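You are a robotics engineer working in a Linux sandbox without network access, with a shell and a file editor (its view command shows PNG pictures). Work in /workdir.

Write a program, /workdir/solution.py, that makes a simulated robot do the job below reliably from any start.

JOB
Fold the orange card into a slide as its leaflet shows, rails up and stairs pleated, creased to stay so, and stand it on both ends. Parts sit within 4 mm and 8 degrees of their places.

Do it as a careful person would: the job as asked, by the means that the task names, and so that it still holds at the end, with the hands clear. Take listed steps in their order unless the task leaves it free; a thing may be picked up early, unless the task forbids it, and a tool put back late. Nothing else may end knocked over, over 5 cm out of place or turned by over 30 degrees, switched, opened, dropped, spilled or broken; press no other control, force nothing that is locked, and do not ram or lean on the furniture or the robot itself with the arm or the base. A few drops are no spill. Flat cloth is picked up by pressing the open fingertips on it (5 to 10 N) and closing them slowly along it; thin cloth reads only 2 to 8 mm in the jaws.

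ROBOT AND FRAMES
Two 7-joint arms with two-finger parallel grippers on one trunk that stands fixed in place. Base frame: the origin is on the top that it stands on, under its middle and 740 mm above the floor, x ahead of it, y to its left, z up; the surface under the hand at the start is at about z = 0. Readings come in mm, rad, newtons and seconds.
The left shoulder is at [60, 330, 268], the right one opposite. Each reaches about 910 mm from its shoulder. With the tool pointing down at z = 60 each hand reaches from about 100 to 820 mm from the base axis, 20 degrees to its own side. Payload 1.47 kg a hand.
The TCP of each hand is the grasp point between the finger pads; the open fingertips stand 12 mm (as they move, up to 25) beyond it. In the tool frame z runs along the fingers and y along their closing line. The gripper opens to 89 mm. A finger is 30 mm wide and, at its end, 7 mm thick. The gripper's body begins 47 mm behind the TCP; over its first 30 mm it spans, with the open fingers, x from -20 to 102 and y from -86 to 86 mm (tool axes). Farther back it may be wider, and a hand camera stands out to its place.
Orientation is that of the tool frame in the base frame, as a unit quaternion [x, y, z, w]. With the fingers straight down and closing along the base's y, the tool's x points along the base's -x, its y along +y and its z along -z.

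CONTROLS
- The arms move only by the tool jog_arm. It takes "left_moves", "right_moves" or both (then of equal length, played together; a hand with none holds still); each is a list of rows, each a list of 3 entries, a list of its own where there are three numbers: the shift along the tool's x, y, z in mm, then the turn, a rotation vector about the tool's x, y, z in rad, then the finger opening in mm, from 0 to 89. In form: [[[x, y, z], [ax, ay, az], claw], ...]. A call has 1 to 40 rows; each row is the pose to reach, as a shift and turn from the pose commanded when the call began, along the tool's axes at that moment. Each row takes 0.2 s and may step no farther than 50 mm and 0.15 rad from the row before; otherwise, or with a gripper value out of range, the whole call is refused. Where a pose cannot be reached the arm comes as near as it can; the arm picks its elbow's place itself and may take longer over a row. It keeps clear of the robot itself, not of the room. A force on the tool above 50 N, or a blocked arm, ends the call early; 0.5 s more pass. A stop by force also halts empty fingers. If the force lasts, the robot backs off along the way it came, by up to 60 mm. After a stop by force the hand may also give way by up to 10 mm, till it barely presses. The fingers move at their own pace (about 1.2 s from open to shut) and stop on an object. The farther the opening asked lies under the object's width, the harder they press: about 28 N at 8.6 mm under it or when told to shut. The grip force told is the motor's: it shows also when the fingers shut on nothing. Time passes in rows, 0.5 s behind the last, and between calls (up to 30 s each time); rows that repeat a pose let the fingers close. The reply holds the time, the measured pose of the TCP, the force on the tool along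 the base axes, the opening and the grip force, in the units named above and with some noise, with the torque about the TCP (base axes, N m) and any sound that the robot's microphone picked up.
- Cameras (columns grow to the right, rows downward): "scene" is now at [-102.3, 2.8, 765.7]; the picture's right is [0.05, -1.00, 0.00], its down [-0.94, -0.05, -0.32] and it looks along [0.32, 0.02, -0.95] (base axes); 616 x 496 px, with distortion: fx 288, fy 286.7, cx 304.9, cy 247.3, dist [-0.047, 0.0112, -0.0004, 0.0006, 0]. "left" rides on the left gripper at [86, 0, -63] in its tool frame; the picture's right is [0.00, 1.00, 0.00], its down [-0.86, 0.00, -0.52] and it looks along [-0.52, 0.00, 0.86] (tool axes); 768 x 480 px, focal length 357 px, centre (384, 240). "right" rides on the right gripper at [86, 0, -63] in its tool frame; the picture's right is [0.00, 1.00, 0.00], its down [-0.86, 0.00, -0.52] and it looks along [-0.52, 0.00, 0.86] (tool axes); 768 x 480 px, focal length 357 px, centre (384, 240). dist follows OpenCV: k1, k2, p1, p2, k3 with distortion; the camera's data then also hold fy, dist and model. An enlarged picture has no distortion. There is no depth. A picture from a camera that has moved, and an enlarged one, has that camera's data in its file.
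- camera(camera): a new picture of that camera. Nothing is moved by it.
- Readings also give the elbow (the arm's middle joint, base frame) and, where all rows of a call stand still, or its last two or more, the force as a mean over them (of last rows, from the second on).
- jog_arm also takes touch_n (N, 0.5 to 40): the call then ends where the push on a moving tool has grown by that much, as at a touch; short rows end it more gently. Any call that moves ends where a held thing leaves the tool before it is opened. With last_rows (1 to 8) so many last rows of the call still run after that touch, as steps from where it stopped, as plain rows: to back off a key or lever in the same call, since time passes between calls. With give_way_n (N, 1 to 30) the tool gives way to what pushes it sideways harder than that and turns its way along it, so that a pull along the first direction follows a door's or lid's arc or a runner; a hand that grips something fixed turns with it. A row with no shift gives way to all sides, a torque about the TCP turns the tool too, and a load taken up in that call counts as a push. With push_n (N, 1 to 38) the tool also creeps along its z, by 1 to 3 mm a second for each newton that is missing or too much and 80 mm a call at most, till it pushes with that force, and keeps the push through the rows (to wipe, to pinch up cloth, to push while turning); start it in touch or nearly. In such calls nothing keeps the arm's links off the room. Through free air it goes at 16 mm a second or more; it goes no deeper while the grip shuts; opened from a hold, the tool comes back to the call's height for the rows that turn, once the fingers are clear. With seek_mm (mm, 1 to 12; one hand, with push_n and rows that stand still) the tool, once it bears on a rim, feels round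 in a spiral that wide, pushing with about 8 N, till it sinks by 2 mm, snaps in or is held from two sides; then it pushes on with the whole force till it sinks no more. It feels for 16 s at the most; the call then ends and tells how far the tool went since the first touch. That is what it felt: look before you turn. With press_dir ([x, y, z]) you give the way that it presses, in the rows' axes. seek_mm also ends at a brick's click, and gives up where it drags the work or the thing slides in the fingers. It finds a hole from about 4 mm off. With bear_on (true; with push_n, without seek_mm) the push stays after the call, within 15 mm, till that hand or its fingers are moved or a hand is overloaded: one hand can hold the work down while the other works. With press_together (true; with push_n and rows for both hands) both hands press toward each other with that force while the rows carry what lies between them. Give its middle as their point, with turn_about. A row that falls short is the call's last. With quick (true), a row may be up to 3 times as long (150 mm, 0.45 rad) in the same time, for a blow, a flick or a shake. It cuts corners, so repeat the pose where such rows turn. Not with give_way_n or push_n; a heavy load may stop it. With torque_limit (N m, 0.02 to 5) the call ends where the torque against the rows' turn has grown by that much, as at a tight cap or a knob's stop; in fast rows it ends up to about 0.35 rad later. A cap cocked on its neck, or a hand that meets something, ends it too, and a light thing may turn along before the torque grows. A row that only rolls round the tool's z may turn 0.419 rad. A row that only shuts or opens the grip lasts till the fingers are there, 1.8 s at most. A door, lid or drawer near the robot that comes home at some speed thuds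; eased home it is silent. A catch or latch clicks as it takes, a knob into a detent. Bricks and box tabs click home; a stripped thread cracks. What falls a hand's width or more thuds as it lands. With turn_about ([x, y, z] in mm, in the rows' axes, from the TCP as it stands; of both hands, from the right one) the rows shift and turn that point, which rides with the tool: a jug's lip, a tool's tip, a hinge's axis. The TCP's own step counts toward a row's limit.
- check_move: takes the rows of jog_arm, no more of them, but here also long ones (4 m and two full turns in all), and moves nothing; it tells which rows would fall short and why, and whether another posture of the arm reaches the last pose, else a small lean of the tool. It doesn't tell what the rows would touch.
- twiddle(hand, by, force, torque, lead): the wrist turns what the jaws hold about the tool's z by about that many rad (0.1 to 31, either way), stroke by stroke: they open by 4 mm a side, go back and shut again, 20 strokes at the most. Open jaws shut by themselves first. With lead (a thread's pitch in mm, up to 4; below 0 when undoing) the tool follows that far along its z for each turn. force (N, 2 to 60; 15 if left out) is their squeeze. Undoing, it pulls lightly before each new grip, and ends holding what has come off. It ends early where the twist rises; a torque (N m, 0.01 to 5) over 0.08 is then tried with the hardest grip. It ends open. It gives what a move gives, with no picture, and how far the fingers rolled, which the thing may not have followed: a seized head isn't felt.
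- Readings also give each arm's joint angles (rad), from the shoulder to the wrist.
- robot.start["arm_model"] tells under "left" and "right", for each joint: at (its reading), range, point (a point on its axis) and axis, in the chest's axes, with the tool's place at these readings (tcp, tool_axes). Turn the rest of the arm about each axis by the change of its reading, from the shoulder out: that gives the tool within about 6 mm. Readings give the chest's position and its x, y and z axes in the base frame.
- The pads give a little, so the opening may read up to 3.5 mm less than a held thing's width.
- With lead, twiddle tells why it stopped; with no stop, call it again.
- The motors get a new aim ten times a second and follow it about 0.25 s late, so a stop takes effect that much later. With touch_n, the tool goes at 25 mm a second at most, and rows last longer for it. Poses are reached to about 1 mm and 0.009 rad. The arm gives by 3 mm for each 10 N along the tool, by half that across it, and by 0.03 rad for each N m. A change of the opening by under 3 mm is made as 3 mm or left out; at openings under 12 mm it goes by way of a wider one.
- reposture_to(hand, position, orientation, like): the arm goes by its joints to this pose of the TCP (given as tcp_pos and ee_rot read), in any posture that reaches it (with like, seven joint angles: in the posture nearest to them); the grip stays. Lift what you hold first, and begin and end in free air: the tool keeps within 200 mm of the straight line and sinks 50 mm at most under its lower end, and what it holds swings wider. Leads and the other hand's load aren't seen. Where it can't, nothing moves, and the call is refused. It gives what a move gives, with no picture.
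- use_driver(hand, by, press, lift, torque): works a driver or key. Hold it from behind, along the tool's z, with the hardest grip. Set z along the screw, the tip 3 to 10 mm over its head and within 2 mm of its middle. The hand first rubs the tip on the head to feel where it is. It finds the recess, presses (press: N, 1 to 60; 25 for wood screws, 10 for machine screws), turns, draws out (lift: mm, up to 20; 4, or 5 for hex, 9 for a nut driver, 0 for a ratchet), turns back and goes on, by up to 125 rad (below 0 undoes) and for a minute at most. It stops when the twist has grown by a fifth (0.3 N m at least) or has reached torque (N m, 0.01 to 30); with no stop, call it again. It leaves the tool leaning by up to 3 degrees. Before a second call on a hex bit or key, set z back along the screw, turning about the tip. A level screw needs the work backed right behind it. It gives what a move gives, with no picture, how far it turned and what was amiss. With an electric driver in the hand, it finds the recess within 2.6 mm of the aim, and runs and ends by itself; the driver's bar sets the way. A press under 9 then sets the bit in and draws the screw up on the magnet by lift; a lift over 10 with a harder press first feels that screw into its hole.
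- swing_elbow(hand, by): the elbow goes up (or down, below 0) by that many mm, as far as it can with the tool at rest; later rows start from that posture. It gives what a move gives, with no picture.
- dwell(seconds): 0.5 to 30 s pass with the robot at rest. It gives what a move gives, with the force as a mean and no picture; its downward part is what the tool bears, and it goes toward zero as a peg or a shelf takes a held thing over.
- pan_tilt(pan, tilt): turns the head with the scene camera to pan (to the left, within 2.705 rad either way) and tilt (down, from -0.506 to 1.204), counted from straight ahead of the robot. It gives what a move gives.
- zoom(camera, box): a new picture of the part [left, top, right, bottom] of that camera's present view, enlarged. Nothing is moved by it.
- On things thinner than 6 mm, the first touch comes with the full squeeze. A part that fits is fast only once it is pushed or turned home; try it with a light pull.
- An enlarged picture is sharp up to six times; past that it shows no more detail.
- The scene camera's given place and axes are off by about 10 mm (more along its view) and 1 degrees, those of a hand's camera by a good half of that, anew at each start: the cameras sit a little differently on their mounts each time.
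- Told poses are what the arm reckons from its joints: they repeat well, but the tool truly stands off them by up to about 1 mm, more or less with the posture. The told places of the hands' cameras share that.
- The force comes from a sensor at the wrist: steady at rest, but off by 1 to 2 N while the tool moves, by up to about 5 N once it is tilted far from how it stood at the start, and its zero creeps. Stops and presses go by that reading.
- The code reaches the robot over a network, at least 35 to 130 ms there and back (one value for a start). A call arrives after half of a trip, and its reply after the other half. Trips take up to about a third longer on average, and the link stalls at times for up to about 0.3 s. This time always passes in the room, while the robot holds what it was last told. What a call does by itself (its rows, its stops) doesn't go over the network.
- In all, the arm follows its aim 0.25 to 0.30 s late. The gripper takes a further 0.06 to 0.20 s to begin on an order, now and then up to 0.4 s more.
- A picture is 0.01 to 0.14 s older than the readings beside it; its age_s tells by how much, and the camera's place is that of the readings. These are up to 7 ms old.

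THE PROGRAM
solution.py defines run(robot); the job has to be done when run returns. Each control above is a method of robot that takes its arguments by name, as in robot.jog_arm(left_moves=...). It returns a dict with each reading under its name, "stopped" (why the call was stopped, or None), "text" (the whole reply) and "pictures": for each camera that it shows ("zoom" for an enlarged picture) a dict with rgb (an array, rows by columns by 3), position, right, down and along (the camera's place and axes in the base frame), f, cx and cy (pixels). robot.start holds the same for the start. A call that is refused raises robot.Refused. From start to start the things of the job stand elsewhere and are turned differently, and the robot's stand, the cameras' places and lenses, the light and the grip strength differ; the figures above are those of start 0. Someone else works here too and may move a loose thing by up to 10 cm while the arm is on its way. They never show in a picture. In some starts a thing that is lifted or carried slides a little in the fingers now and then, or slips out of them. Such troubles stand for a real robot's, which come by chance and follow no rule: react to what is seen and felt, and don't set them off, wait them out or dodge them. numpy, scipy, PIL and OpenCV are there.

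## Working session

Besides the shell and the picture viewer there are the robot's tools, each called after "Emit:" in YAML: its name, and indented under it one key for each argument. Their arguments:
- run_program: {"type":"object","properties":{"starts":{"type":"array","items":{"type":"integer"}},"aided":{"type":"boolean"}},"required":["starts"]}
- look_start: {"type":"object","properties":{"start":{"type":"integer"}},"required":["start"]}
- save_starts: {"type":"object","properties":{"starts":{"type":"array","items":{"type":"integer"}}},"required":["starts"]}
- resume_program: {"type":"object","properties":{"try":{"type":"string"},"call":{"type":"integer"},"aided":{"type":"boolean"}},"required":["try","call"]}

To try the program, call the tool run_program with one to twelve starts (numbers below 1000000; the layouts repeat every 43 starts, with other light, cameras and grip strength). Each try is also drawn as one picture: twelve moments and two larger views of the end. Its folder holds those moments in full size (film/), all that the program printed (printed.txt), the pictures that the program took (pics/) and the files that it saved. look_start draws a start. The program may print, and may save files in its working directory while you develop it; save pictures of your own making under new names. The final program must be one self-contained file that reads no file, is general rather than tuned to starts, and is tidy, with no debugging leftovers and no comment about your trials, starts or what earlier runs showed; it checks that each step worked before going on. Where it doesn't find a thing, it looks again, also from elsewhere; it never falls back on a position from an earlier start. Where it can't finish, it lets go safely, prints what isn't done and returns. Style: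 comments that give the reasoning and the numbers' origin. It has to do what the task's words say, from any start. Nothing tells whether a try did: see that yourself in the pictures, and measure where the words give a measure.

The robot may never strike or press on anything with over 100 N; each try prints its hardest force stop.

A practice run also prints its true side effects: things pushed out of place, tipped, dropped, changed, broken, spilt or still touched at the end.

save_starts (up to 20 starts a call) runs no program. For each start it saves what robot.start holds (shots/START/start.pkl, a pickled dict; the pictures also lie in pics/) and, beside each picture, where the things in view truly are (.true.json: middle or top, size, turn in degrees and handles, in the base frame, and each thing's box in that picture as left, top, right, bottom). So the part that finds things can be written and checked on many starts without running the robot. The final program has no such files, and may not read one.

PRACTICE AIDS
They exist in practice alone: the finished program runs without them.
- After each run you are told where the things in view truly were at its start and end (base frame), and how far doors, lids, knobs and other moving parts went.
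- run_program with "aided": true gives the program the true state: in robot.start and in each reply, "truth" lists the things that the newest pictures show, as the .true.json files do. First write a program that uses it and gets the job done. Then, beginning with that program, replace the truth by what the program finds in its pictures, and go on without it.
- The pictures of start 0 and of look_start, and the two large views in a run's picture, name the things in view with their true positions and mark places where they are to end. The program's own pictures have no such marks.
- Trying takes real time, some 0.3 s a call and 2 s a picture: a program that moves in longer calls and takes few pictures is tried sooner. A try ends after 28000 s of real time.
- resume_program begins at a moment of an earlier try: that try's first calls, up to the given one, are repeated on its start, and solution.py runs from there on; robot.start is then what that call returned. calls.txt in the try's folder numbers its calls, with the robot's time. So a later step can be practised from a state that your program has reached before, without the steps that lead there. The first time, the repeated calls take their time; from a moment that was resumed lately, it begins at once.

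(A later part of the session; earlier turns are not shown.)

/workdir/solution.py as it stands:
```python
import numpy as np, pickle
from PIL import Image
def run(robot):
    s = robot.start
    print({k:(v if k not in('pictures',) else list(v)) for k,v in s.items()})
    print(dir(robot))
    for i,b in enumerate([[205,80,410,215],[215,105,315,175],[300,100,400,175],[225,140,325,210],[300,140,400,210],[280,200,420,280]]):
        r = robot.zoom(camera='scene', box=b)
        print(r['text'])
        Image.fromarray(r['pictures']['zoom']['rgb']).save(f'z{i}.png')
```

View /tmp/m1.png

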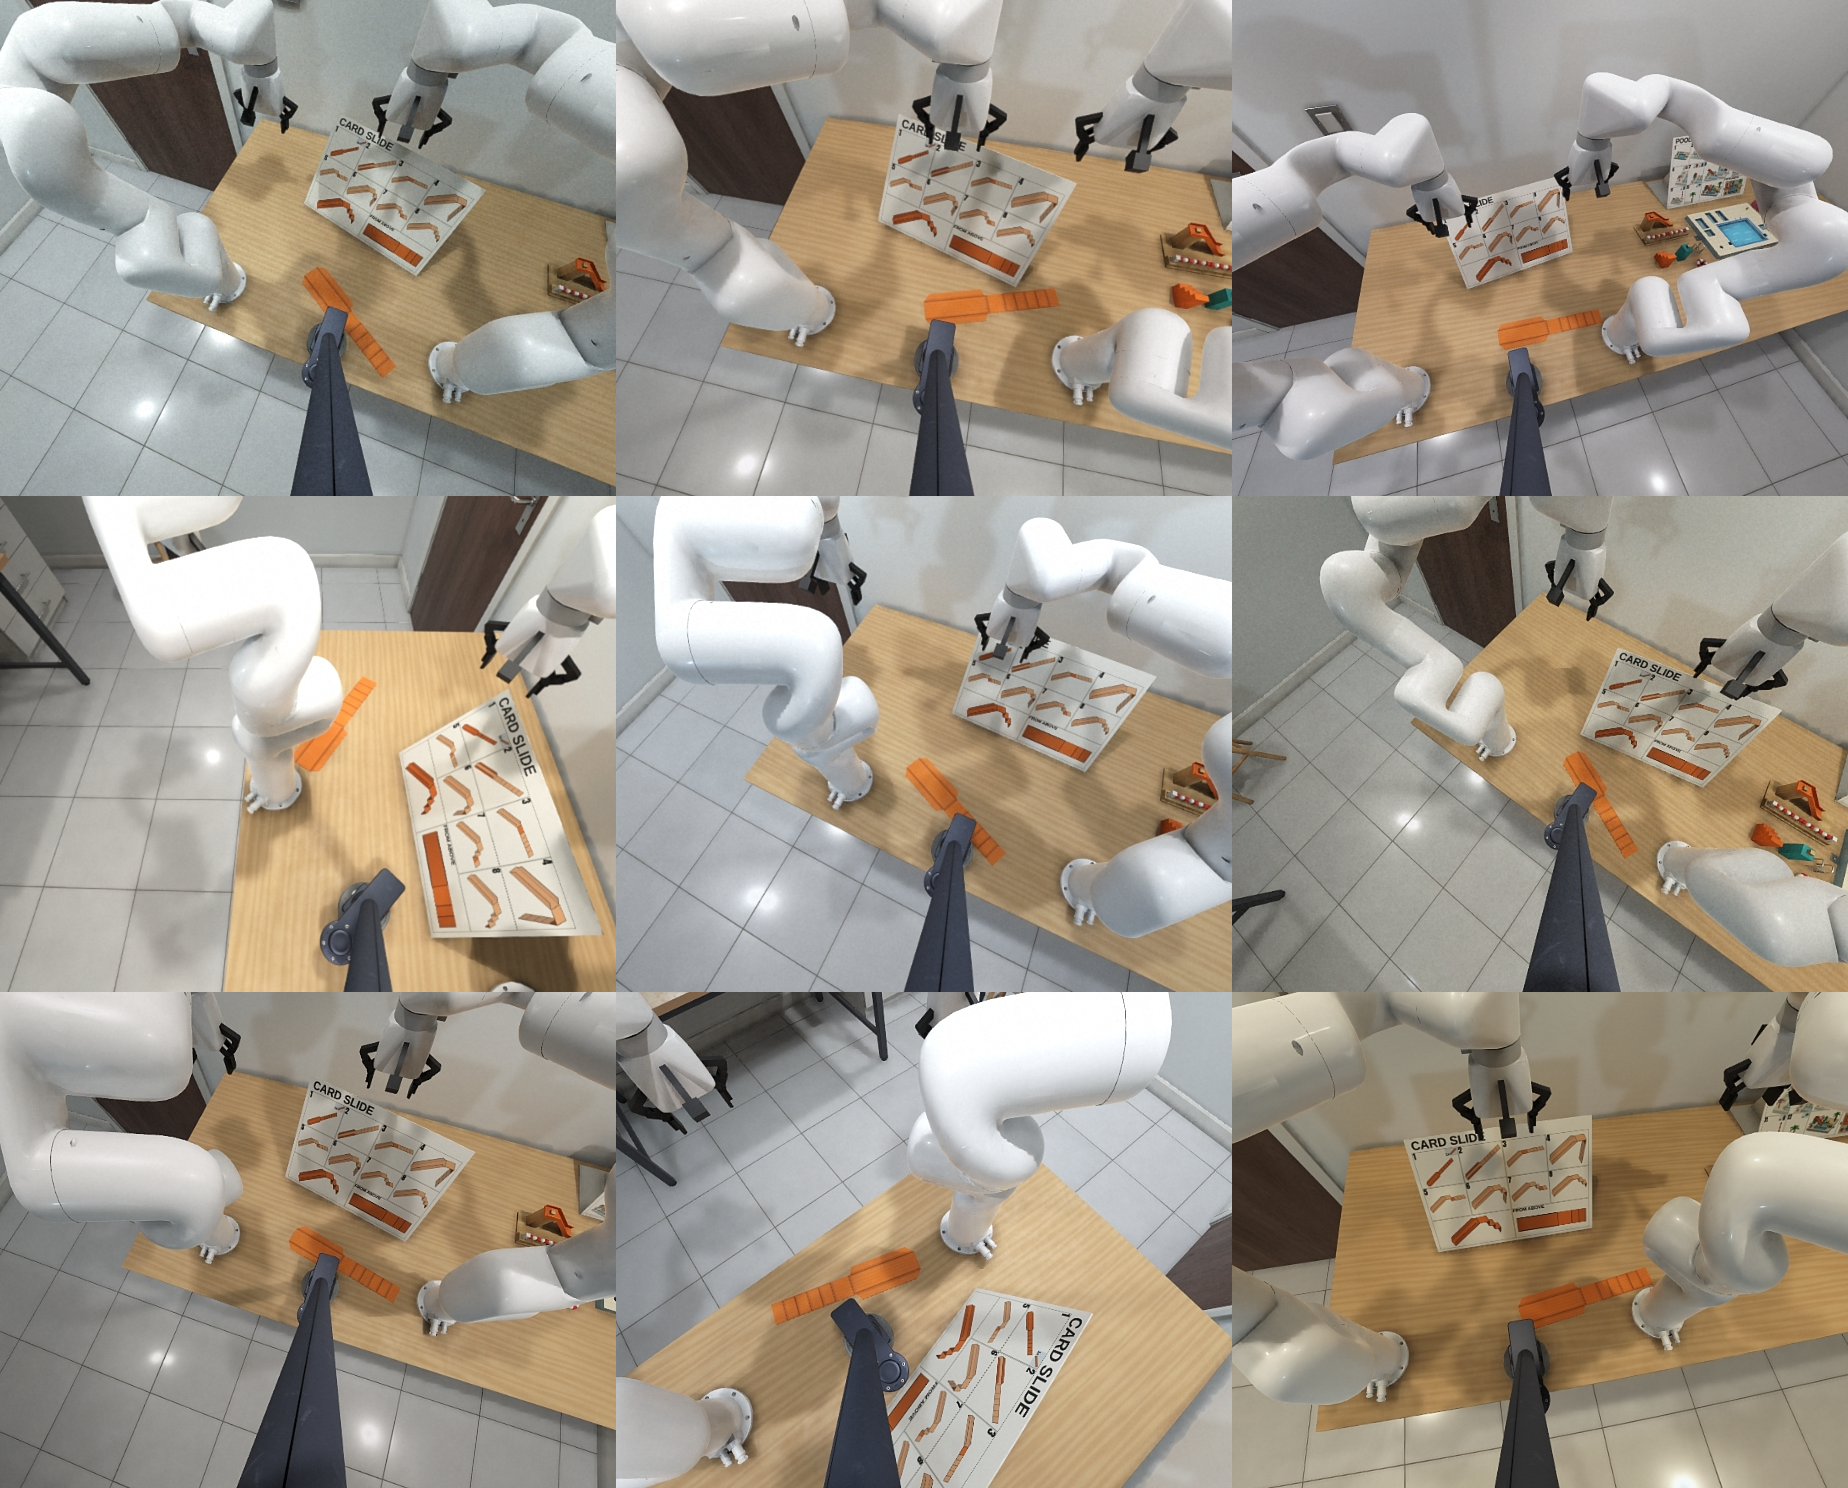

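View /tmp/m2.png

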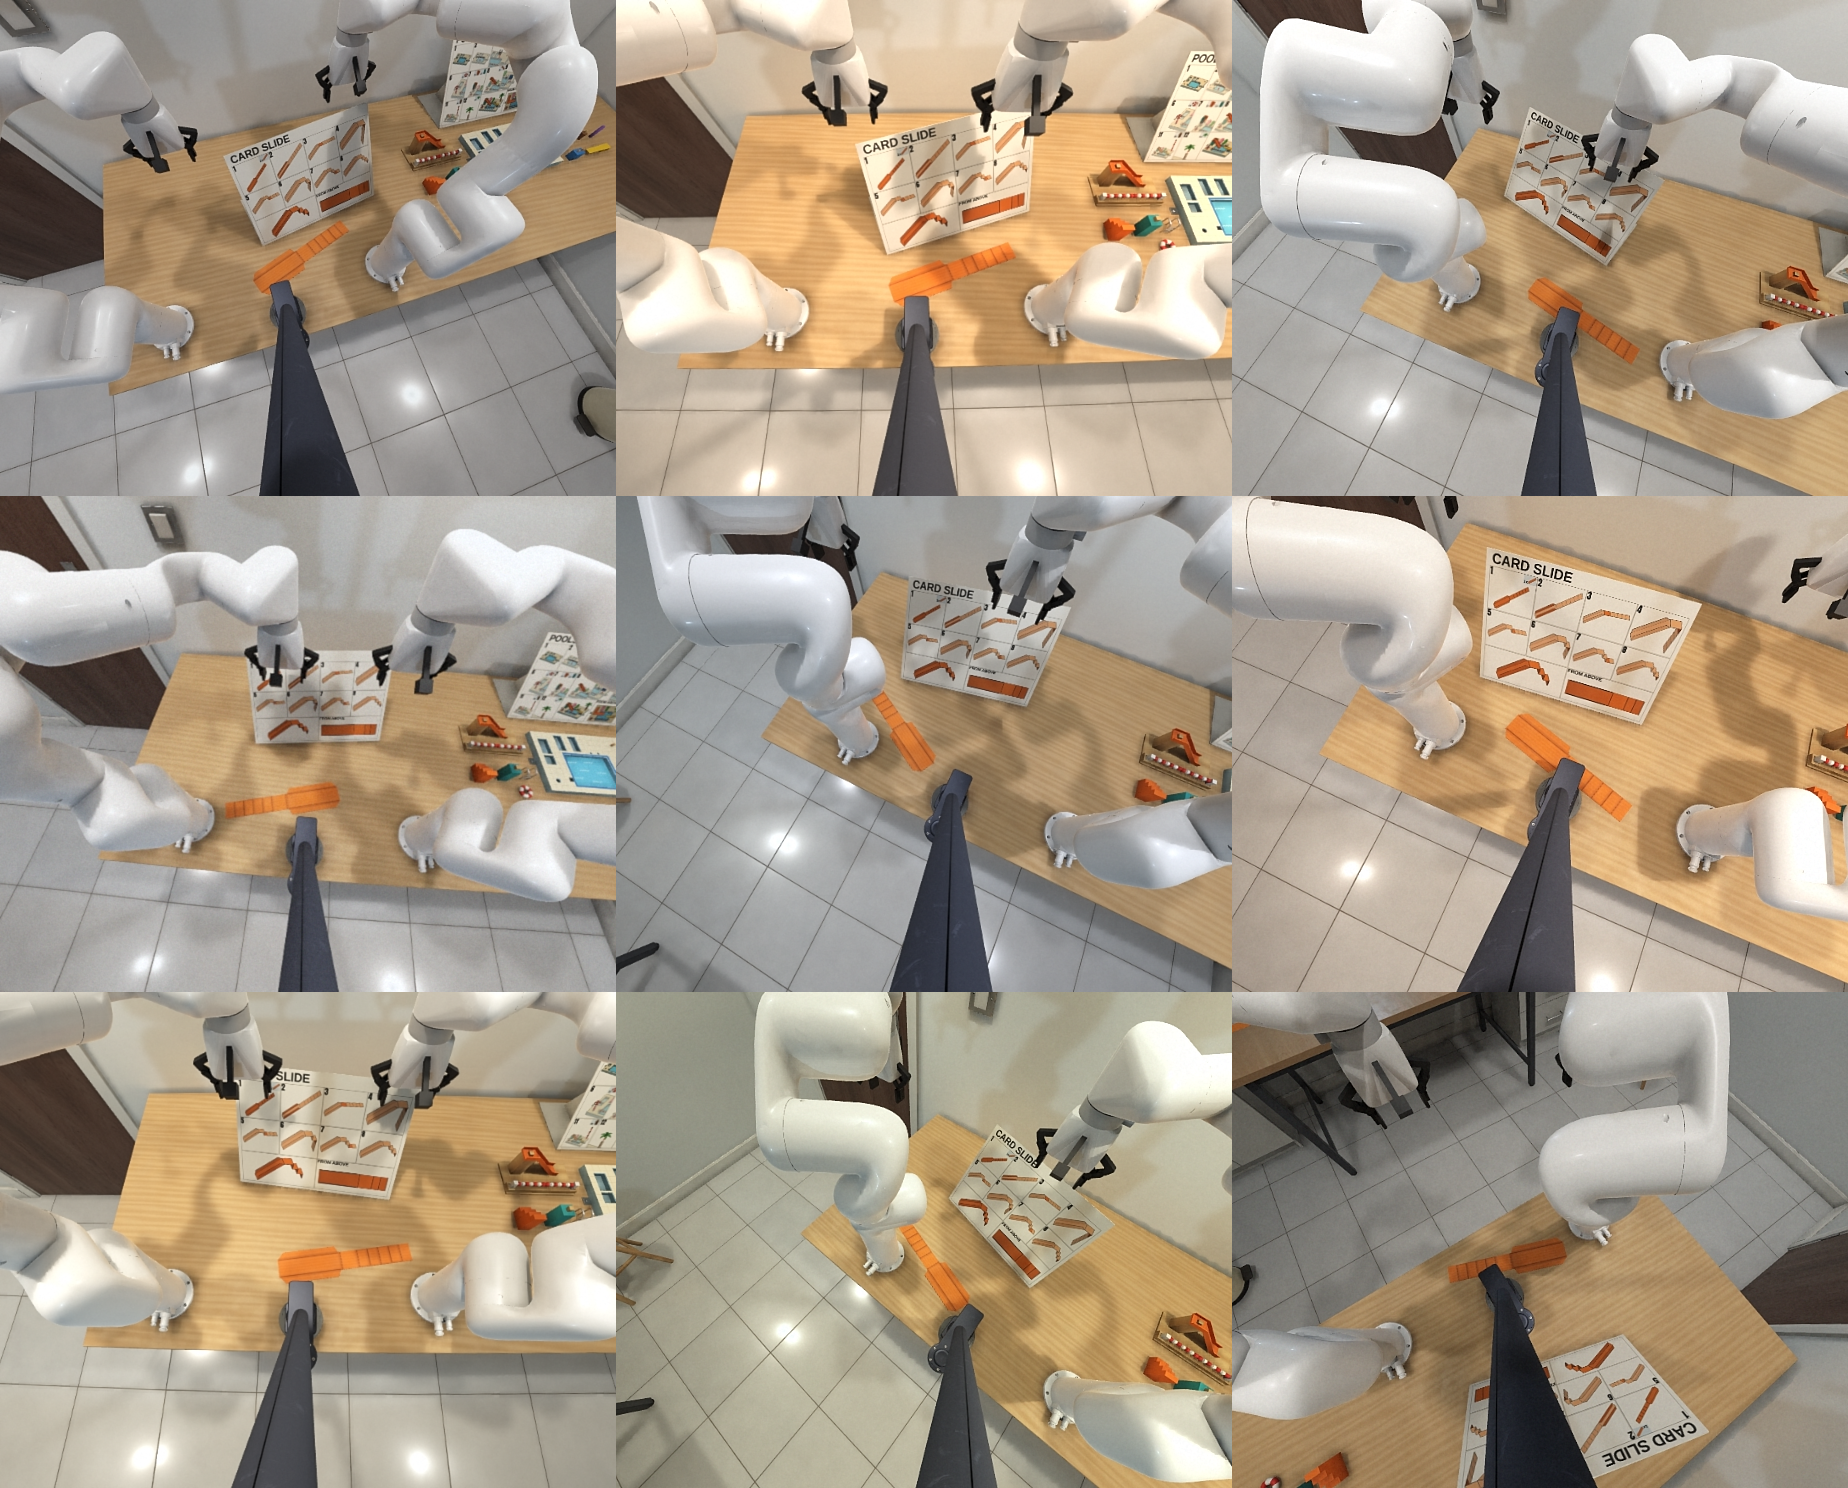

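Emit:
save_starts:
  starts: [20,21,22,23,24,25,26,27,28,29,30,31]

```text
shots/20: start.pkl, pics/000_scene.true.json, pics/000_right.true.json, pics/000_left.true.json
shots/21: start.pkl, pics/000_scene.true.json, pics/000_right.true.json, pics/000_left.true.json
shots/22: start.pkl, pics/000_scene.true.json, pics/000_right.true.json, pics/000_left.true.json
shots/23: start.pkl, pics/000_scene.true.json, pics/000_right.true.json, pics/000_left.true.json
shots/24: start.pkl, pics/000_scene.true.json, pics/000_right.true.json, pics/000_left.true.json
shots/25: start.pkl, pics/000_scene.true.json, pics/000_right.true.json, pics/000_left.true.json
shots/26: start.pkl, pics/000_scene.true.json, pics/000_right.true.json, pics/000_left.true.json
shots/27: start.pkl, pics/000_scene.true.json, pics/000_right.true.json, pics/000_left.true.json
shots/28: start.pkl, pics/000_scene.true.json, pics/000_right.true.json, pics/000_left.true.json
shots/29: start.pkl, pics/000_scene.true.json, pics/000_right.true.json, pics/000_left.true.json
shots/30: start.pkl, pics/000_scene.true.json, pics/000_right.true.json, pics/000_left.true.json
shots/31: start.pkl, pics/000_scene.true.json, pics/000_right.true.json, pics/000_left.true.json
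```

```bash
cd /workdir; cat > /tmp/a.py <<'EOF'
import json,glob,pickle,numpy as np
from PIL import Image
ims=[]
for i in range(20,32):
    try: t=json.load(open(f'shots/{i}/pics/000_scene.true.json'))
    except: continue
    s=pickle.load(open(f'shots/{i}/start.pkl','rb'))
    print(i, s['left_tcp_pos'], s['right_tcp_pos'], s['head pan, tilt'], [(th['name'][:12],th['centre'][:2],th.get('yaw')) for th in t['things'] if th['name'] in('orange card slide','slide leaflet','tower staircase')])
    ims.append(Image.open(f'shots/{i}/pics/000_scene.png').resize((462,372)))
W=Image.new('RGB',(462*4,372*3))
for k,im in enumerate(ims): W.paste(im,(462*(k%4),372*(k//4)))
W.save('/tmp/m1.png')
EOF
python3 /tmp/a.py; pip list 2>/dev/null
```

```text
20 [416.9, 201.1, 305.7] [374.3, -114.6, 310.4] [0.134, 1.107] [('orange card ', [152.0, 13.0], -83.0), ('slide leafle', [428.0, -176.0], -110.0)]
21 [439.0, 146.5, 295.5] [423.1, -187.8, 261.4] [0.215, 1.07] [('orange card ', [162.0, -5.0], -90.0), ('slide leafle', [382.0, -90.0], -71.0)]
22 [458.4, 62.9, 263.7] [389.2, -250.3, 276.8] [-0.569, 1.201] [('orange card ', [142.0, -32.0], -89.0), ('slide leafle', [469.0, -205.0], -97.0)]
23 [382.0, 87.0, 330.9] [391.4, -247.1, 324.6] [-0.079, 1.223] [('orange card ', [133.0, -26.0], 47.0), ('slide leafle', [453.0, -186.0], -71.0)]
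24 [374.3, 114.1, 325.2] [368.9, -131.3, 335.8] [-0.304, 1.077] [('orange card ', [125.0, -4.0], -87.0), ('slide leafle', [357.0, -43.0], -71.0)]
25 [390.0, -32.4, 294.8] [370.2, -421.7, 319.0] [-0.496, 1.126] [('orange card ', [100.0, -81.0], 94.0)]
26 [375.6, 270.5, 335.2] [385.4, -69.0, 306.4] [-0.12, 1.119] [('orange card ', [141.0, 19.0], -116.0)]
27 [431.0, 168.0, 282.6] [403.9, -225.4, 324.0] [0.375, 1.11] [('orange card ', [143.0, -6.0], -64.0), ('slide leafle', [383.0, -108.0], -75.0)]
28 [442.8, 463.4, 266.2] [462.1, -25.5, 337.3] [0.438, 1.176] [('orange card ', [131.0, 54.0], 81.0), ('slide leafle', [440.0, 43.0], -78.0)]
29 [427.7, 477.0, 270.8] [390.3, 33.7, 313.0] [0.012, 1.251] [('orange card ', [101.0, 75.0], -93.0), ('slide leafle', [419.0, -18.0], -81.0)]
30 [339.3, 477.2, 342.6] [459.7, 55.9, 273.0] [0.642, 1.075] [('orange card ', [222.0, 311.0], 52.0), ('slide leafle', [351.0, 59.0], -154.0)]
31 [477.7, 322.5, 246.7] [385.5, -74.9, 322.5] [0.005, 1.065] [('orange card ', [124.0, 22.0], -114.0), ('slide leafle', [361.0, 41.0], -108.0)]
```

View /tmp/m1.png

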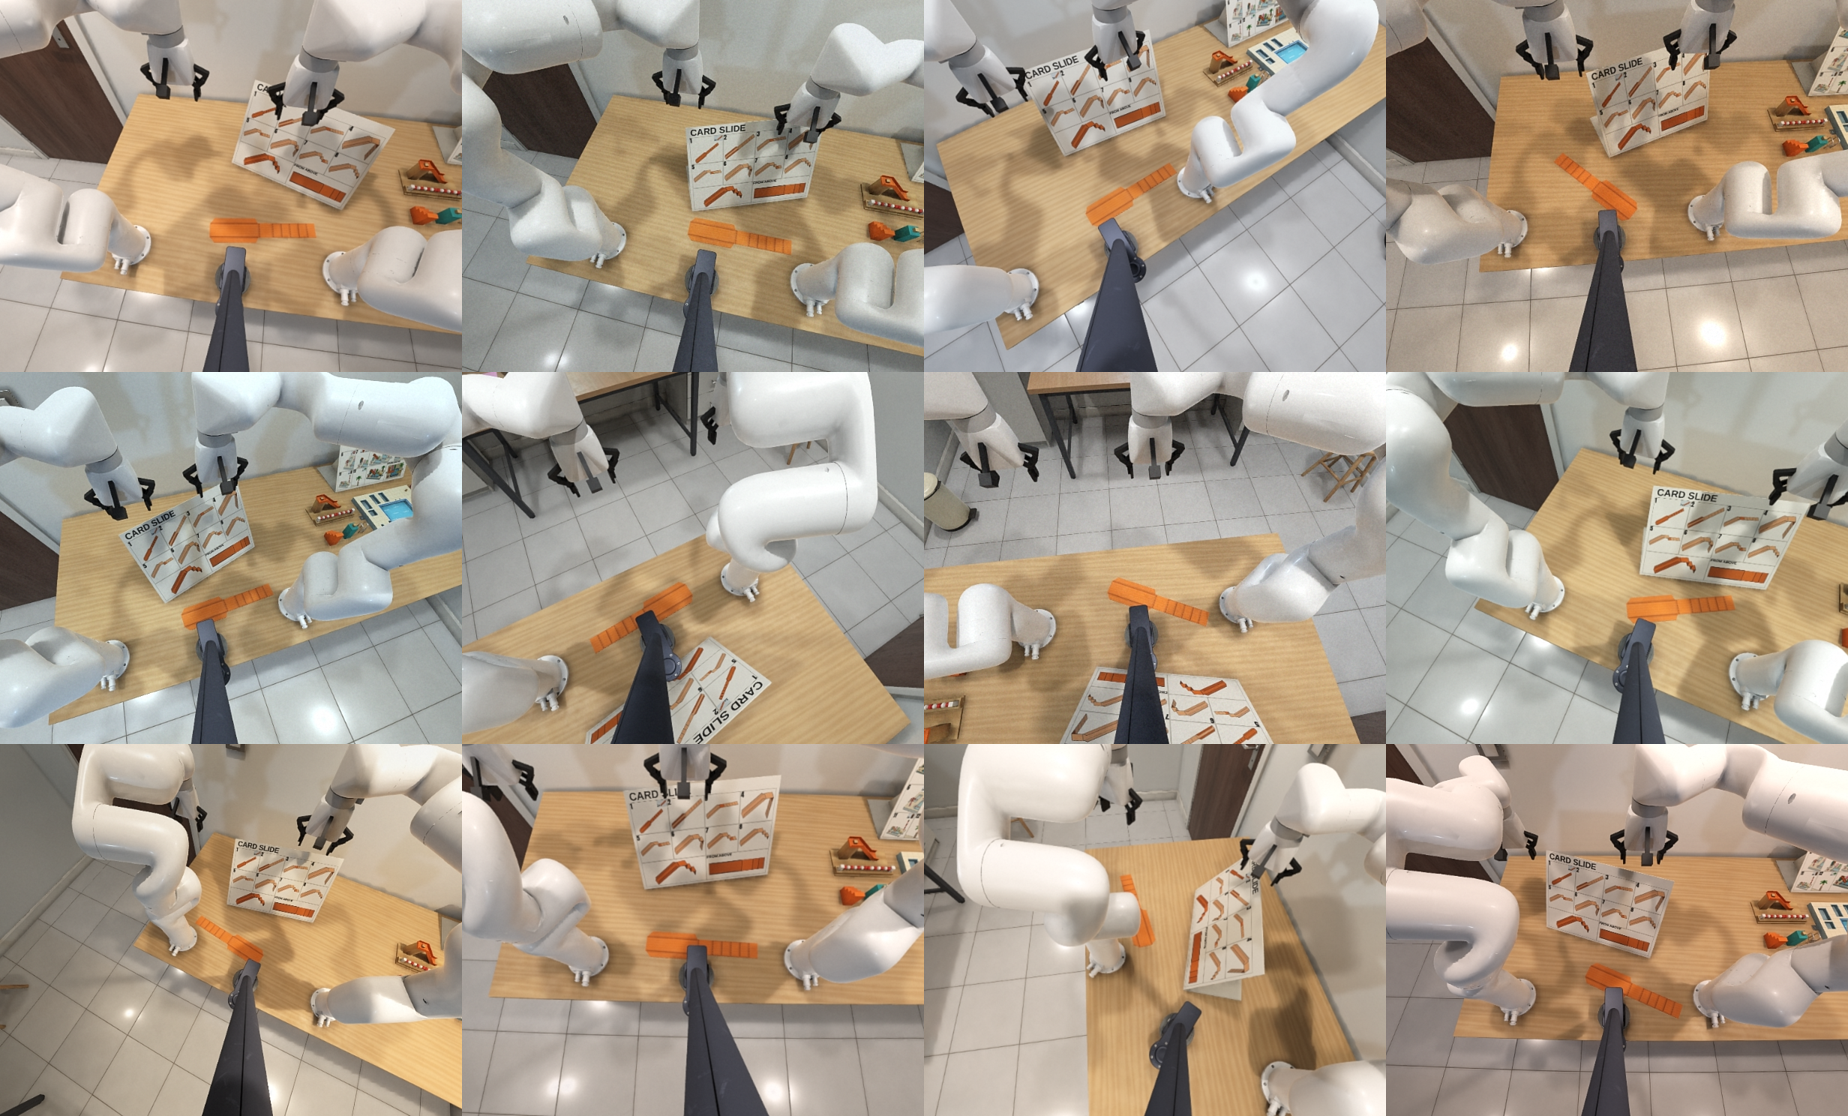

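```bash
mkdir -p /workdir/dev; cd /workdir/dev; cat > lib0.py <<'EOF'
import numpy as np, cv2, pickle, json, time
from scipy.spatial.transform import Rotation as Rot
from PIL import Image
np.set_printoptions(precision=2, suppress=True, linewidth=160)
SIDES = ('left', 'right')
def unit(v):
    v = np.asarray(v, float); return v / np.linalg.norm(v)
def pose(R, p):
    T = np.eye(4); T[:3, :3] = R; T[:3, 3] = p; return T
def rotm(v): return Rot.from_rotvec(np.asarray(v, float)).as_matrix()
def rotv(R): return Rot.from_matrix(R).as_rotvec()
def inv(T): return pose(T[:3, :3].T, -T[:3, :3].T @ T[:3, 3])
def shift(v): return pose(np.eye(3), v)
def about(p, axis, a):
    R = rotm(unit(axis) * a); p = np.asarray(p, float); return pose(R, p - R @ p)
def tool(p, z, x):
    z = unit(z); x = np.asarray(x, float); x = unit(x - z * (x @ z)); return pose(np.c_[x, np.cross(z, x), z], p)
def between(A, B, s):
    return pose(A[:3, :3] @ rotm(s * rotv(A[:3, :3].T @ B[:3, :3])), A[:3, 3] + s * (B[:3, 3] - A[:3, 3]))
class Bot:
    def __init__(s, robot):
        s.r = robot; s.last = dict(robot.start); s.n = 0
        s.cmd = {h: s.at(h) for h in SIDES}
        s.gap = {h: min(89., s.last[h + '_finger_gap']) for h in SIDES}
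    def at(s, h): return pose(Rot.from_quat(s.last[h + '_ee_rot']).as_matrix(), s.last[h + '_tcp_pos'])
    def force(s, h): return np.array(s.last[h + '_ft_force'])
    def note(s, r):
        s.last.update({k: v for k, v in r.items()}); return r
    def show(s, tag, hs=SIDES):
        for h in hs:
            T = s.at(h); e = inv(s.cmd[h]) @ T
            print(tag, h[0], 't%.1f' % s.last['time_s'], T[:3, 3], 'err', T[:3, 3] - s.cmd[h][:3, 3], '%.2fdeg' % np.degrees(np.linalg.norm(rotv(e[:3, :3]))), 'F', s.force(h), 'M', s.last[h + '_ft_torque'], 'gap', s.last[h + '_finger_gap'], s.last[h + '_gripper_force'], s.last['stopped'])
    def play(s, paths, **kw):
        n = max(len(p) for p in paths.values())
        paths = {h: p + [p[-1]] * (n - len(p)) for h, p in paths.items()}
        for i in range(0, n, 40):
            args = {}
            for h, p in paths.items():
                rows = []
                for T, g in p[i:i + 40]:
                    D = inv(s.cmd[h]) @ T
                    rows.append([D[:3, 3].tolist(), rotv(D[:3, :3]).tolist(), float(g)])
                args[h + '_moves'] = rows
            r = s.note(s.r.jog_arm(**args, **kw))
            for h, p in paths.items():
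                s.cmd[h], s.gap[h] = p[min(i + 40, n) - 1]
                if r['stopped']: s.cmd[h] = s.at(h)
            if r['stopped']: break
        return r
    def line(s, h, T, gap=None, mm=30., rad=.12, start=None):
        A = s.cmd[h] if start is None else start; D = inv(A) @ T
        n = int(max(1, np.ceil(np.linalg.norm(D[:3, 3]) / mm), np.ceil(np.linalg.norm(rotv(D[:3, :3])) / rad)))
        return [(between(A, T, (i + 1) / n), s.gap[h] if gap is None else gap) for i in range(n)]
    def go(s, h, T, gap=None, mm=30., rad=.12, **kw): return s.play({h: s.line(h, T, gap, mm, rad)}, **kw)
    def grip(s, h, gap): return s.play({h: [(s.cmd[h], gap)]})
    def repost(s, h, T, like=None):
        kw = {} if like is None else {'like': [float(x) for x in like]}
        r = s.note(s.r.reposture_to(hand=h, position=T[:3, 3].tolist(), orientation=Rot.from_matrix(T[:3, :3]).as_quat().tolist(), **kw))
        s.cmd[h] = T if not r['stopped'] else s.at(h)
        return r
    def pic(s, cam, box=None):
        r = s.r.camera(camera=cam) if box is None else s.r.zoom(camera=cam, box=[int(b) for b in box])
        if 'truth' in r: s.last['truth'] = r['truth']
        return r['pictures'][cam if box is None else 'zoom']
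    def truth(s): return {t['name']: t for t in s.last.get('truth', [])}
EOF
cat > e1.py <<'EOF'
def run(robot):
    b = Bot(robot)
    up = lambda h: shift([0,0,420-b.cmd[h][2,3]]) @ b.cmd[h]
    r = b.play({h: b.line(h, up(h)) for h in SIDES}); b.show('up'); print(r['text']); print(list(r.keys()), list(r.get('pictures',{})))
    # hands face each other
    L = tool([300, 60, 420], [0,-1,0], [0,0,1]); R = tool([300,-60,420],[0,1,0],[0,0,1])
    for h,T in (('left',L),('right',R)):
        try:
            r = b.repost(h,T); print(r['text'])
        except robot.Refused as e: print('refused', e)
    b.show('face')
    b.pic('scene'); b.pic('left'); b.pic('right')
    b.grip('right', 0); b.show('shut')
    b.go('right', about([300,0,420],[0,1,0],np.pi/2) @ b.cmd['right']); b.show('roll')
    b.pic('scene'); b.pic('left')
    for y in (45,35,30,27):
        L2 = b.cmd['left'].copy(); L2[1,3]=y; R2 = b.cmd['right'].copy(); R2[1,3]=-y
        r=b.play({'left': b.line('left', L2, 0), 'right': b.line('right',R2,0)}); b.show('near %d'%y); print(r['text'].split('\n')[-1])
    b.pic('scene'); b.pic('left'); b.pic('right')
EOF
cat > /workdir/dev/mk.sh <<'EOF'
#!/bin/bash
cd /workdir/dev; cat "$@" > ../solution.py; python3 -m py_compile ../solution.py && echo built
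EOF
chmod +x mk.sh; ./mk.sh lib0.py e1.py
```

```text
built
```

Emit:
run_program:
  starts: [0]

```text
start 0: the program ran to its end; ended at 18 s after 17 calls; force stops 0; side effects: none; picture: runs/004_start0/film.png
truly, at the start (base frame, mm): orange card slide middle [161.0, -23.0, 1.0], turned -69.0 degrees; slide leaflet middle [401.0, 15.0, 133.0], turned -84.0 degrees; orange card slide bottom riser middle [252.0, -255.0, 1.0], turned to -0.0 degrees (shut -94.0, open 0.0); orange card slide lower tread middle [242.0, -229.0, 1.0], turned to -0.0 degrees (shut 94.0, open 0.0); orange card slide middle riser middle [232.0, -203.0, 1.0], turned to -0.0 degrees (shut -94.0, open 0.0); orange card slide upper tread middle [221.0, -177.0, 1.0], turned to -0.0 degrees (shut 94.0, open 0.0); orange card slide top riser middle [211.0, -151.0, 1.0], turned to -0.0 degrees (shut -94.0, open 0.0); orange card slide platform middle [198.0, -118.0, 1.0], turned to -0.0 degrees (shut -42.0, open 0.0); water chute middle [438.0, -667.0, 48.0], turned -90.0 degrees; tower staircase middle [275.0, -600.0, 35.0], turned -90.0 degrees; wooden parts holder middle [410.0, -675.0, 44.0], turned -90.0 degrees
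truly, at the end (base frame, mm): orange card slide middle [161.0, -23.0, 1.0], turned -69.0 degrees; slide leaflet middle [401.0, 15.0, 133.0], turned -84.0 degrees; orange card slide far rail middle [191.0, -12.0, 1.0], turned to 0.0 degrees (shut 92.0, open 0.0); orange card slide platform middle [198.0, -118.0, 1.0], turned to -0.0 degrees (shut -42.0, open 0.0); orange card slide top riser middle [211.0, -151.0, 1.0], turned to -0.0 degrees (shut -94.0, open 0.0)
truly, parts that move: orange card slide bottom riser turns from -94 (shut) to 0 (open) degrees: -0 at the start, -0 to -0 on the way, -0 at the end; orange card slide lower tread turns from 94 (shut) to 0 (open) degrees: -0 at the start, -0 to -0 on the way, -0 at the end; orange card slide middle riser turns from -94 (shut) to 0 (open) degrees: -0 at the start, -0 to -0 on the way, -0 at the end; orange card slide upper tread turns from 94 (shut) to 0 (open) degrees: -0 at the start, -0 to -0 on the way, -0 at the end; orange card slide top riser turns from -94 (shut) to 0 (open) degrees: -0 at the start, -0 to -0 on the way, -0 at the end; orange card slide platform turns from -42 (shut) to 0 (open) degrees: -0 at the start, -0 to -0 on the way, -0 at the end; orange card slide far rail turns from 92 (shut) to 0 (open) degrees: 0 at the start, 0 to 0 on the way, 0 at the end
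5]
left_ft_force: [-0.3, 0.4, 0.0]
left_ft_torque: [0.1, -0.03, 0.14]
left_finger_gap: 88.8
left_gripper_force: 0.0
left_joint angles: [0.541, -0.845, -0.274, 2.768, 1.517, 1.168, -1.972]
left_elbow: [-92.1, 438.0, 500.0]
right_tcp_pos: [299.8, -60.2, 420.0]
right_ee_rot: [-0.499, -0.499, -0.501, 0.501]
right_ft_force: [-0.1, 0.3, 0.0]
right_ft_torque: [0.07, 0.08, 0.02]
right_finger_gap: 88.8
right_gripper_force: 0.0
right_joint angles: [0.209, -0.805, -0.051, 2.77, 1.607, 1.398, -1.97]
right_elbow: [-110.2, -369.0, 508.9]
chest position: [-0.0, -0.1, 268.1]
chest axes: [[1.0, -0.0001, 0.0], [0.0001, 1.0, 0.0], [0.0, 0.0, 1.0]]
head pan, tilt: [0.051, 1.239]
face l t8.1 [299.8  59.8 420.1] err [-0.2 -0.2  0.1] 0.10deg F [-0.3  0.4  0. ] M [0.1, -0.03, 0.14] gap 88.8 0.0 None
face r t8.1 [299.8 -60.2 420. ] err [-0.2 -0.2  0. ] 0.23deg F [-0.1  0.3  0. ] M [0.07, 0.08, 0.02] gap 88.8 0.0 None
shut l t10.4 [299.9  59.8 420.1] err [-0.1 -0.2  0.1] 0.16deg F [-0.3  0.2 -0.1] M [0.07, -0.02, 0.14] gap 88.8 0.2 None
shut r t10.4 [299.9 -59.9 419.8] err [-0.1  0.1 -0.2] 0.00deg F [-0.2  0.2  0.2] M [0.05, 0.08, 0.01] gap 0.0 22.8 None
roll l t13.8 [299.9  59.8 420.1] err [-0.1 -0.2  0.1] 0.10deg F [-0.3  0.3  0. ] M [0.1, -0.03, 0.14] gap 88.8 0.0 None
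roll r t13.8 [300.  -59.6 419.9] err [ 0.   0.4 -0.1] 0.16deg F [-0.6  0.2  0. ] M [0.07, 0.09, -0.06] gap 0.0 22.3 None
near 45 l t15.2 [300.1  44.8 419.7] err [ 0.1 -0.2 -0.3] 0.10deg F [-0.6  0.4 -0.4] M [0.04, -0.02, 0.18] gap 18.4 1.7 None
near 45 r t15.2 [299.9 -44.7 419.9] err [-0.1  0.3 -0.1] 0.11deg F [-0.5  0.1 -0.3] M [0.11, 0.08, -0.04] gap 0.0 23.0 None
head pan, tilt: [0.051, 1.239]
near 35 l t16.1 [299.6  35.1 419.9] err [-0.4  0.1 -0.1] 0.23deg F [-0.6  0.5 -0.1] M [0.08, -0.03, 0.18] gap 0.0 22.4 None
near 35 r t16.1 [299.7 -35.2 420. ] err [-0.3 -0.2  0. ] 0.11deg F [-0.2  0.1  0.1] M [0.06, 0.08, 0.0] gap 0.0 22.6 None
head pan, tilt: [0.051, 1.239]
near 30 l t16.9 [300.1  29.8 419.9] err [ 0.1 -0.2 -0.1] 0.16deg F [-0.6  0.2 -0.6] M [0.0, -0.02, 0.18] gap 0.0 22.3 None
near 30 r t16.9 [300.  -29.6 419.8] err [ 0.   0.4 -0.2] 0.11deg F [-0.5 -0.1 -0.1] M [0.08, 0.08, -0.04] gap 0.0 22.6 None
head pan, tilt: [0.051, 1.239]
near 27 l t17.6 [300.1  26.8 419.7] err [ 0.1 -0.2 -0.3] 0.28deg F [-0.6  0.4  0. ] M [0.1, -0.02, 0.18] gap 0.0 22.6 None
near 27 r t17.6 [299.7 -26.5 420.1] err [-0.3  0.5  0.1] 0.11deg F [-0.5  0.1 -0.4] M [0.13, 0.08, -0.05] gap 0.0 22.2 None
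head pan, tilt: [0.051, 1.239]
```

```bash
cd /workdir; ls runs/ runs/004_start0/pics; cat runs/004_start0/calls.txt | cut -c1-150; head -c 1800 runs/004_start0/printed.txt | tail -c 900
cat > dev/mont.py <<'EOF'
import sys
from PIL import Image
# usage: mont.py out cols width files...
out,cols,w=sys.argv[1],int(sys.argv[2]),int(sys.argv[3]); fs=sys.argv[4:]
ims=[Image.open(f).convert('RGB') for f in fs]; ims=[im.resize((w,int(im.height*w/im.width)),Image.LANCZOS) for im in ims]
h=max(im.height for im in ims); rows=(len(ims)+cols-1)//cols
W=Image.new('RGB',(w*cols,h*rows))
for k,im in enumerate(ims): W.paste(im,(w*(k%cols),h*(k//cols)))
W.save(out)
EOF
```

```text
runs/:
001_start0
004_start0

runs/004_start0/pics:
000_left.json
000_left.png
000_right.json
000_right.png
000_scene.json
000_scene.png
005_scene.json
005_scene.png
006_left.json
006_left.png
007_right.json
007_right.png
011_scene.json
011_scene.png
012_left.json
012_left.png
017_scene.json
017_scene.png
018_left.json
018_left.png
019_right.json
019_right.png
1 2.0 s jog_arm
2 4.8 s reposture_to
3 8.1 s reposture_to
4 8.2 s camera
5 8.3 s camera
6 8.4 s camera
7 10.4 s jog_arm
8 13.8 s jog_arm
9 13.8 s camera
10 13.9 s camera
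11 15.2 s jog_arm
12 16.1 s jog_arm
13 16.9 s jog_arm
14 17.6 s jog_arm
15 17.7 s camera
16 17.8 s camera
17 17.9 s camera
]
right joints allow a turn about the tool's z of: [5.934, -0.873]
chest position: [-0.0, -0.1, 268.1]
chest axes: [[1.0, 0.0, 0.0], [0.0, 1.0, 0.0], [0.0, 0.0, 1.0]]
head pan, tilt: [0.051, 1.239]
['stopped', 'text', 'time_s', 'left_tcp_pos', 'left_ee_rot', 'left_ft_force', 'left_ft_torque', 'left_finger_gap', 'left_gripper_force', 'left_joint angles', 'left_elbow', 'right_tcp_pos', 'right_ee_rot', 'right_ft_force', 'right_ft_torque', 'right_finger_gap', 'right_gripper_force', 'right_joint angles', 'right_elbow', "left joints allow a turn about the tool's z of", "right joints allow a turn about the tool's z of", 'chest position', 'chest axes', 'head pan, tilt', 'pictures'] []
time_s: 4.8
left_tcp_pos: [299.6, 59.7, 420.1]
left_ee_rot: [0.5, -0.5, 0.5, 0.5]
left_ft_force: [-0.6, 0.5, 0.2]
left_ft_torque: [0.14, -0.02, 0.18]
left_finger_gap: 88.8
left_gripper_force: 0.2
left_joint angles:
```

```bash
cd /workdir/runs/004_start0/pics; python3 ../../../dev/mont.py /tmp/m.png 3 600 005_scene.png 006_left.png 011_scene.png 012_left.png 017_scene.png 018_left.png
```

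```text
(no output)
```

View /tmp/m.png

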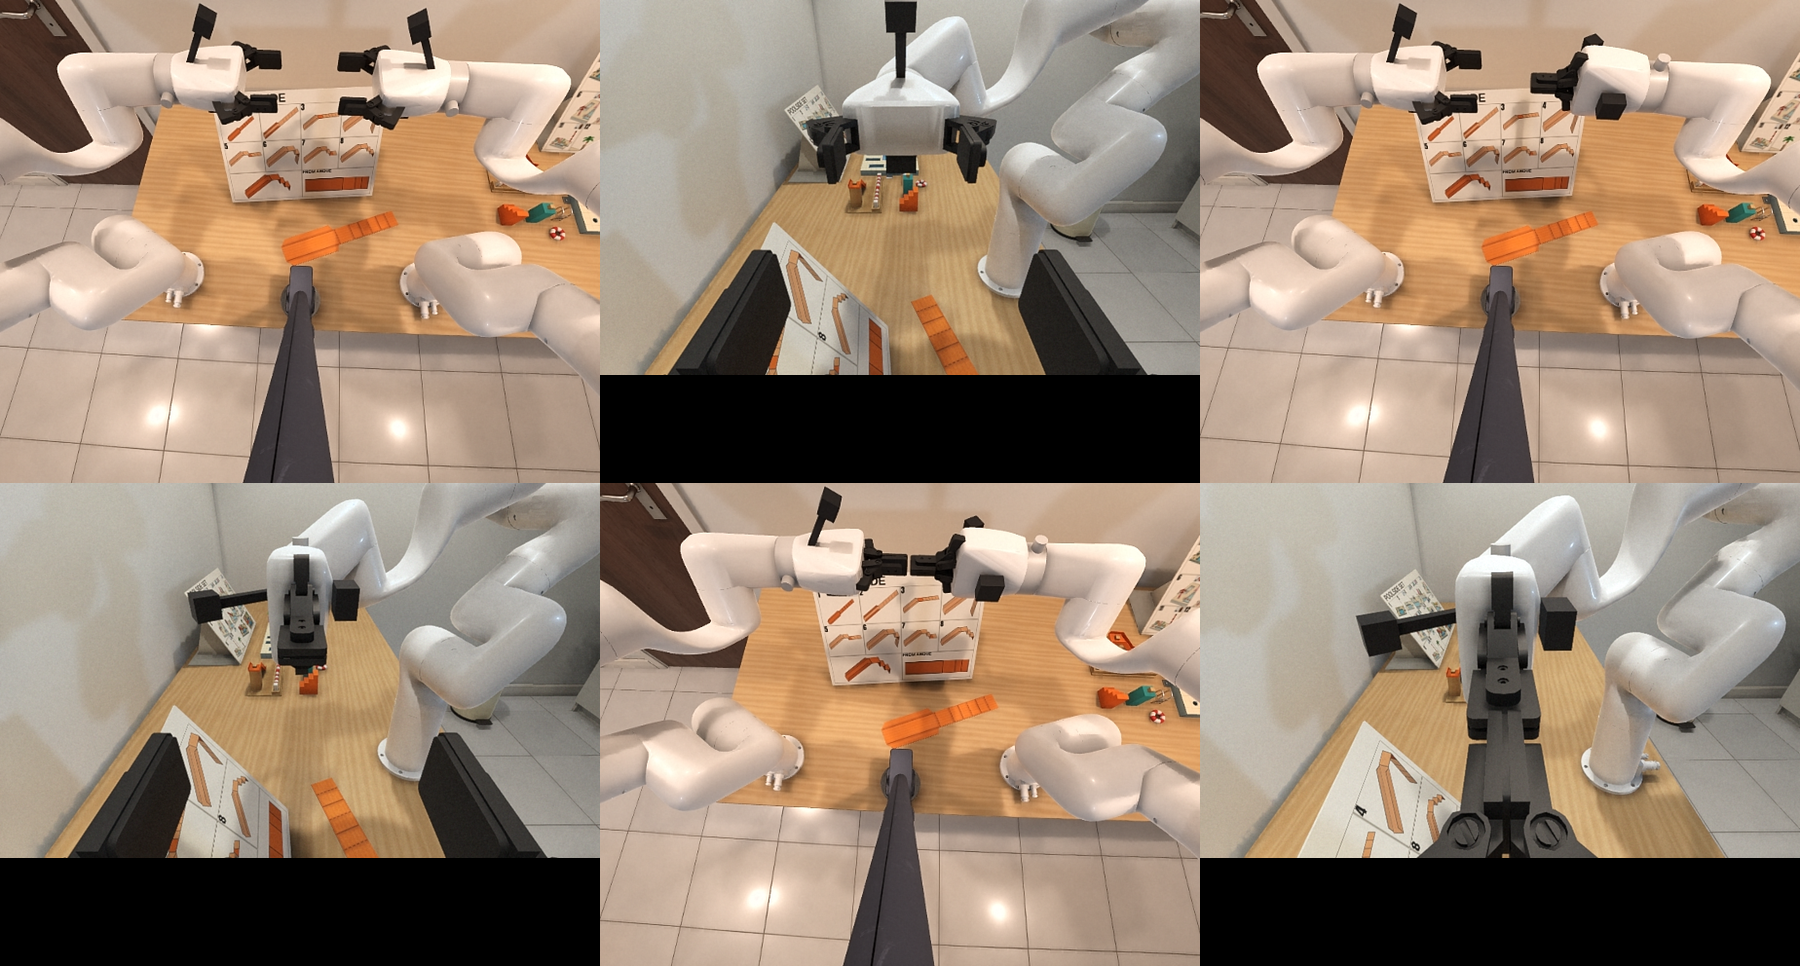

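```bash
cd /workdir/dev; cat >> lib0.py <<'EOF'
CAM = pose(np.c_[[0,1.,0], unit([-.856,0,-.517]), unit([-.517,0,.856])], [86.,0,-63])
def cam_tool(target, along, dist, down):
    a = unit(along); d = np.asarray(down, float); d = unit(d - a*(d@a))
    return pose(np.c_[np.cross(d,a), d, a], np.asarray(target,float) - a*dist) @ inv(CAM)
def savepic(name, p):
    Image.fromarray(p['rgb']).save(name + '.png')
    json.dump({k: (v.tolist() if hasattr(v,'tolist') else v) for k, v in p.items() if k != 'rgb'}, open(name + '.json', 'w'))
EOF
cat > e1.py <<'EOF'
def run(robot):
    b = Bot(robot)
    up = lambda h: shift([0,0,420-b.cmd[h][2,3]]) @ b.cmd[h]
    b.play({h: b.line(h, up(h)) for h in SIDES})
    b.go('right', tool([330,-200,380],[0,0,-1],[0,1,0]))
    b.repost('left', cam_tool([330,-200,470],[0,-1,0],400,[0,0,-1]))
    def shots(n):
        savepic(n, b.pic('left', [234,146,534,334+60])); savepic(n+'_tip', b.pic('left', [320,290,448,370])); print(n, b.at('right').round(3).tolist(), b.last['right_finger_gap'])
    shots('xopen'); b.grip('right', 30); shots('x30'); b.grip('right', 0); shots('xshut')
    b.go('right', tool([330,-200,380],[0,0,-1],[-1,0,0])); shots('yshut')
    b.go('right', tool([330,-400,420],[0,0,-1],[-1,0,0]))
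    b.repost('left', cam_tool([0,0,300],[-.3,-1,-.1],450,[0,0,-1])); savepic('post', b.pic('left')); b.show('post')
    b.repost('left', cam_tool([170,-60,0],[0,0,-1],420,[1,0,0])); savepic('card', b.pic('left')); savepic('card_z', b.pic('left',[234,146,534,334])); b.show('card')
    savepic('card_z2', b.pic('left',[134,146,434,334]))
EOF
./mk.sh lib0.py e1.py
```

```text
built
```

Emit:
run_program:
  starts: [0]
  aided: true

```text
start 0: the program crashed; ended at 5 s after 3 calls; force stops 0; side effects: none; picture: runs/005_start0/film.png
truly, at the start (base frame, mm): orange card slide middle [161.0, -23.0, 1.0], turned -69.0 degrees; slide leaflet middle [401.0, 15.0, 133.0], turned -84.0 degrees; orange card slide bottom riser middle [252.0, -255.0, 1.0], turned to -0.0 degrees (shut -94.0, open 0.0); orange card slide lower tread middle [242.0, -229.0, 1.0], turned to -0.0 degrees (shut 94.0, open 0.0); orange card slide middle riser middle [232.0, -203.0, 1.0], turned to -0.0 degrees (shut -94.0, open 0.0); orange card slide upper tread middle [221.0, -177.0, 1.0], turned to -0.0 degrees (shut 94.0, open 0.0); orange card slide top riser middle [211.0, -151.0, 1.0], turned to -0.0 degrees (shut -94.0, open 0.0); orange card slide platform middle [198.0, -118.0, 1.0], turned to -0.0 degrees (shut -42.0, open 0.0); water chute middle [438.0, -667.0, 48.0], turned -90.0 degrees; tower staircase middle [275.0, -600.0, 35.0], turned -90.0 degrees; wooden parts holder middle [410.0, -675.0, 44.0], turned -90.0 degrees
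truly, at the end (base frame, mm): orange card slide middle [161.0, -23.0, 1.0], turned -69.0 degrees; slide leaflet middle [401.0, 15.0, 133.0], turned -84.0 degrees; orange card slide lower tread middle [242.0, -229.0, 1.0], turned to -0.0 degrees (shut 94.0, open 0.0); orange card slide bottom riser middle [252.0, -255.0, 1.0], turned to -0.0 degrees (shut -94.0, open 0.0); orange card slide middle riser middle [232.0, -203.0, 1.0], turned to -0.0 degrees (shut -94.0, open 0.0); orange card slide upper tread middle [221.0, -177.0, 1.0], turned to -0.0 degrees (shut 94.0, open 0.0); orange card slide top riser middle [211.0, -151.0, 1.0], turned to -0.0 degrees (shut -94.0, open 0.0); orange card slide platform middle [198.0, -118.0, 1.0], turned to -0.0 degrees (shut -42.0, open 0.0); orange card slide far rail middle [191.0, -12.0, 1.0], turned to 0.0 degrees (shut 92.0, open 0.0)
truly, parts that move: orange card slide bottom riser turns from -94 (shut) to 0 (open) degrees: -0 at the start, -0 to -0 on the way, -0 at the end; orange card slide lower tread turns from 94 (shut) to 0 (open) degrees: -0 at the start, -0 to -0 on the way, -0 at the end; orange card slide middle riser turns from -94 (shut) to 0 (open) degrees: -0 at the start, -0 to -0 on the way, -0 at the end; orange card slide upper tread turns from 94 (shut) to 0 (open) degrees: -0 at the start, -0 to -0 on the way, -0 at the end; orange card slide top riser turns from -94 (shut) to 0 (open) degrees: -0 at the start, -0 to -0 on the way, -0 at the end; orange card slide platform turns from -42 (shut) to 0 (open) degrees: -0 at the start, -0 to -0 on the way, -0 at the end; orange card slide far rail turns from 92 (shut) to 0 (open) degrees: 0 at the start, 0 to 0 on the way, 0 at the end
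Traceback (most recent call last):
  File "solution.py", line 78, in run
    b.repost('left', cam_tool([330,-200,470],[0,-1,0],400,[0,0,-1]))
    ~~~~~~~~^^^^^^^^^^^^^^^^^^^^^^^^^^^^^^^^^^^^^^^^^^^^^^^^^^^^^^^^
  File "solution.py", line 58, in repost
    r = s.note(s.r.reposture_to(hand=h, position=T[:3, 3].tolist(), orientation=Rot.from_matrix(T[:3, :3]).as_quat().tolist(), **kw))
               ~~~~~~~~~~~~~~~~^^^^^^^^^^^^^^^^^^^^^^^^^^^^^^^^^^^^^^^^^^^^^^^^^^^^^^^^^^^^^^^^^^^^^^^^^^^^^^^^^^^^^^^^^^^^^^^^^^^^^
Refused: it found no way there; nothing moved
```

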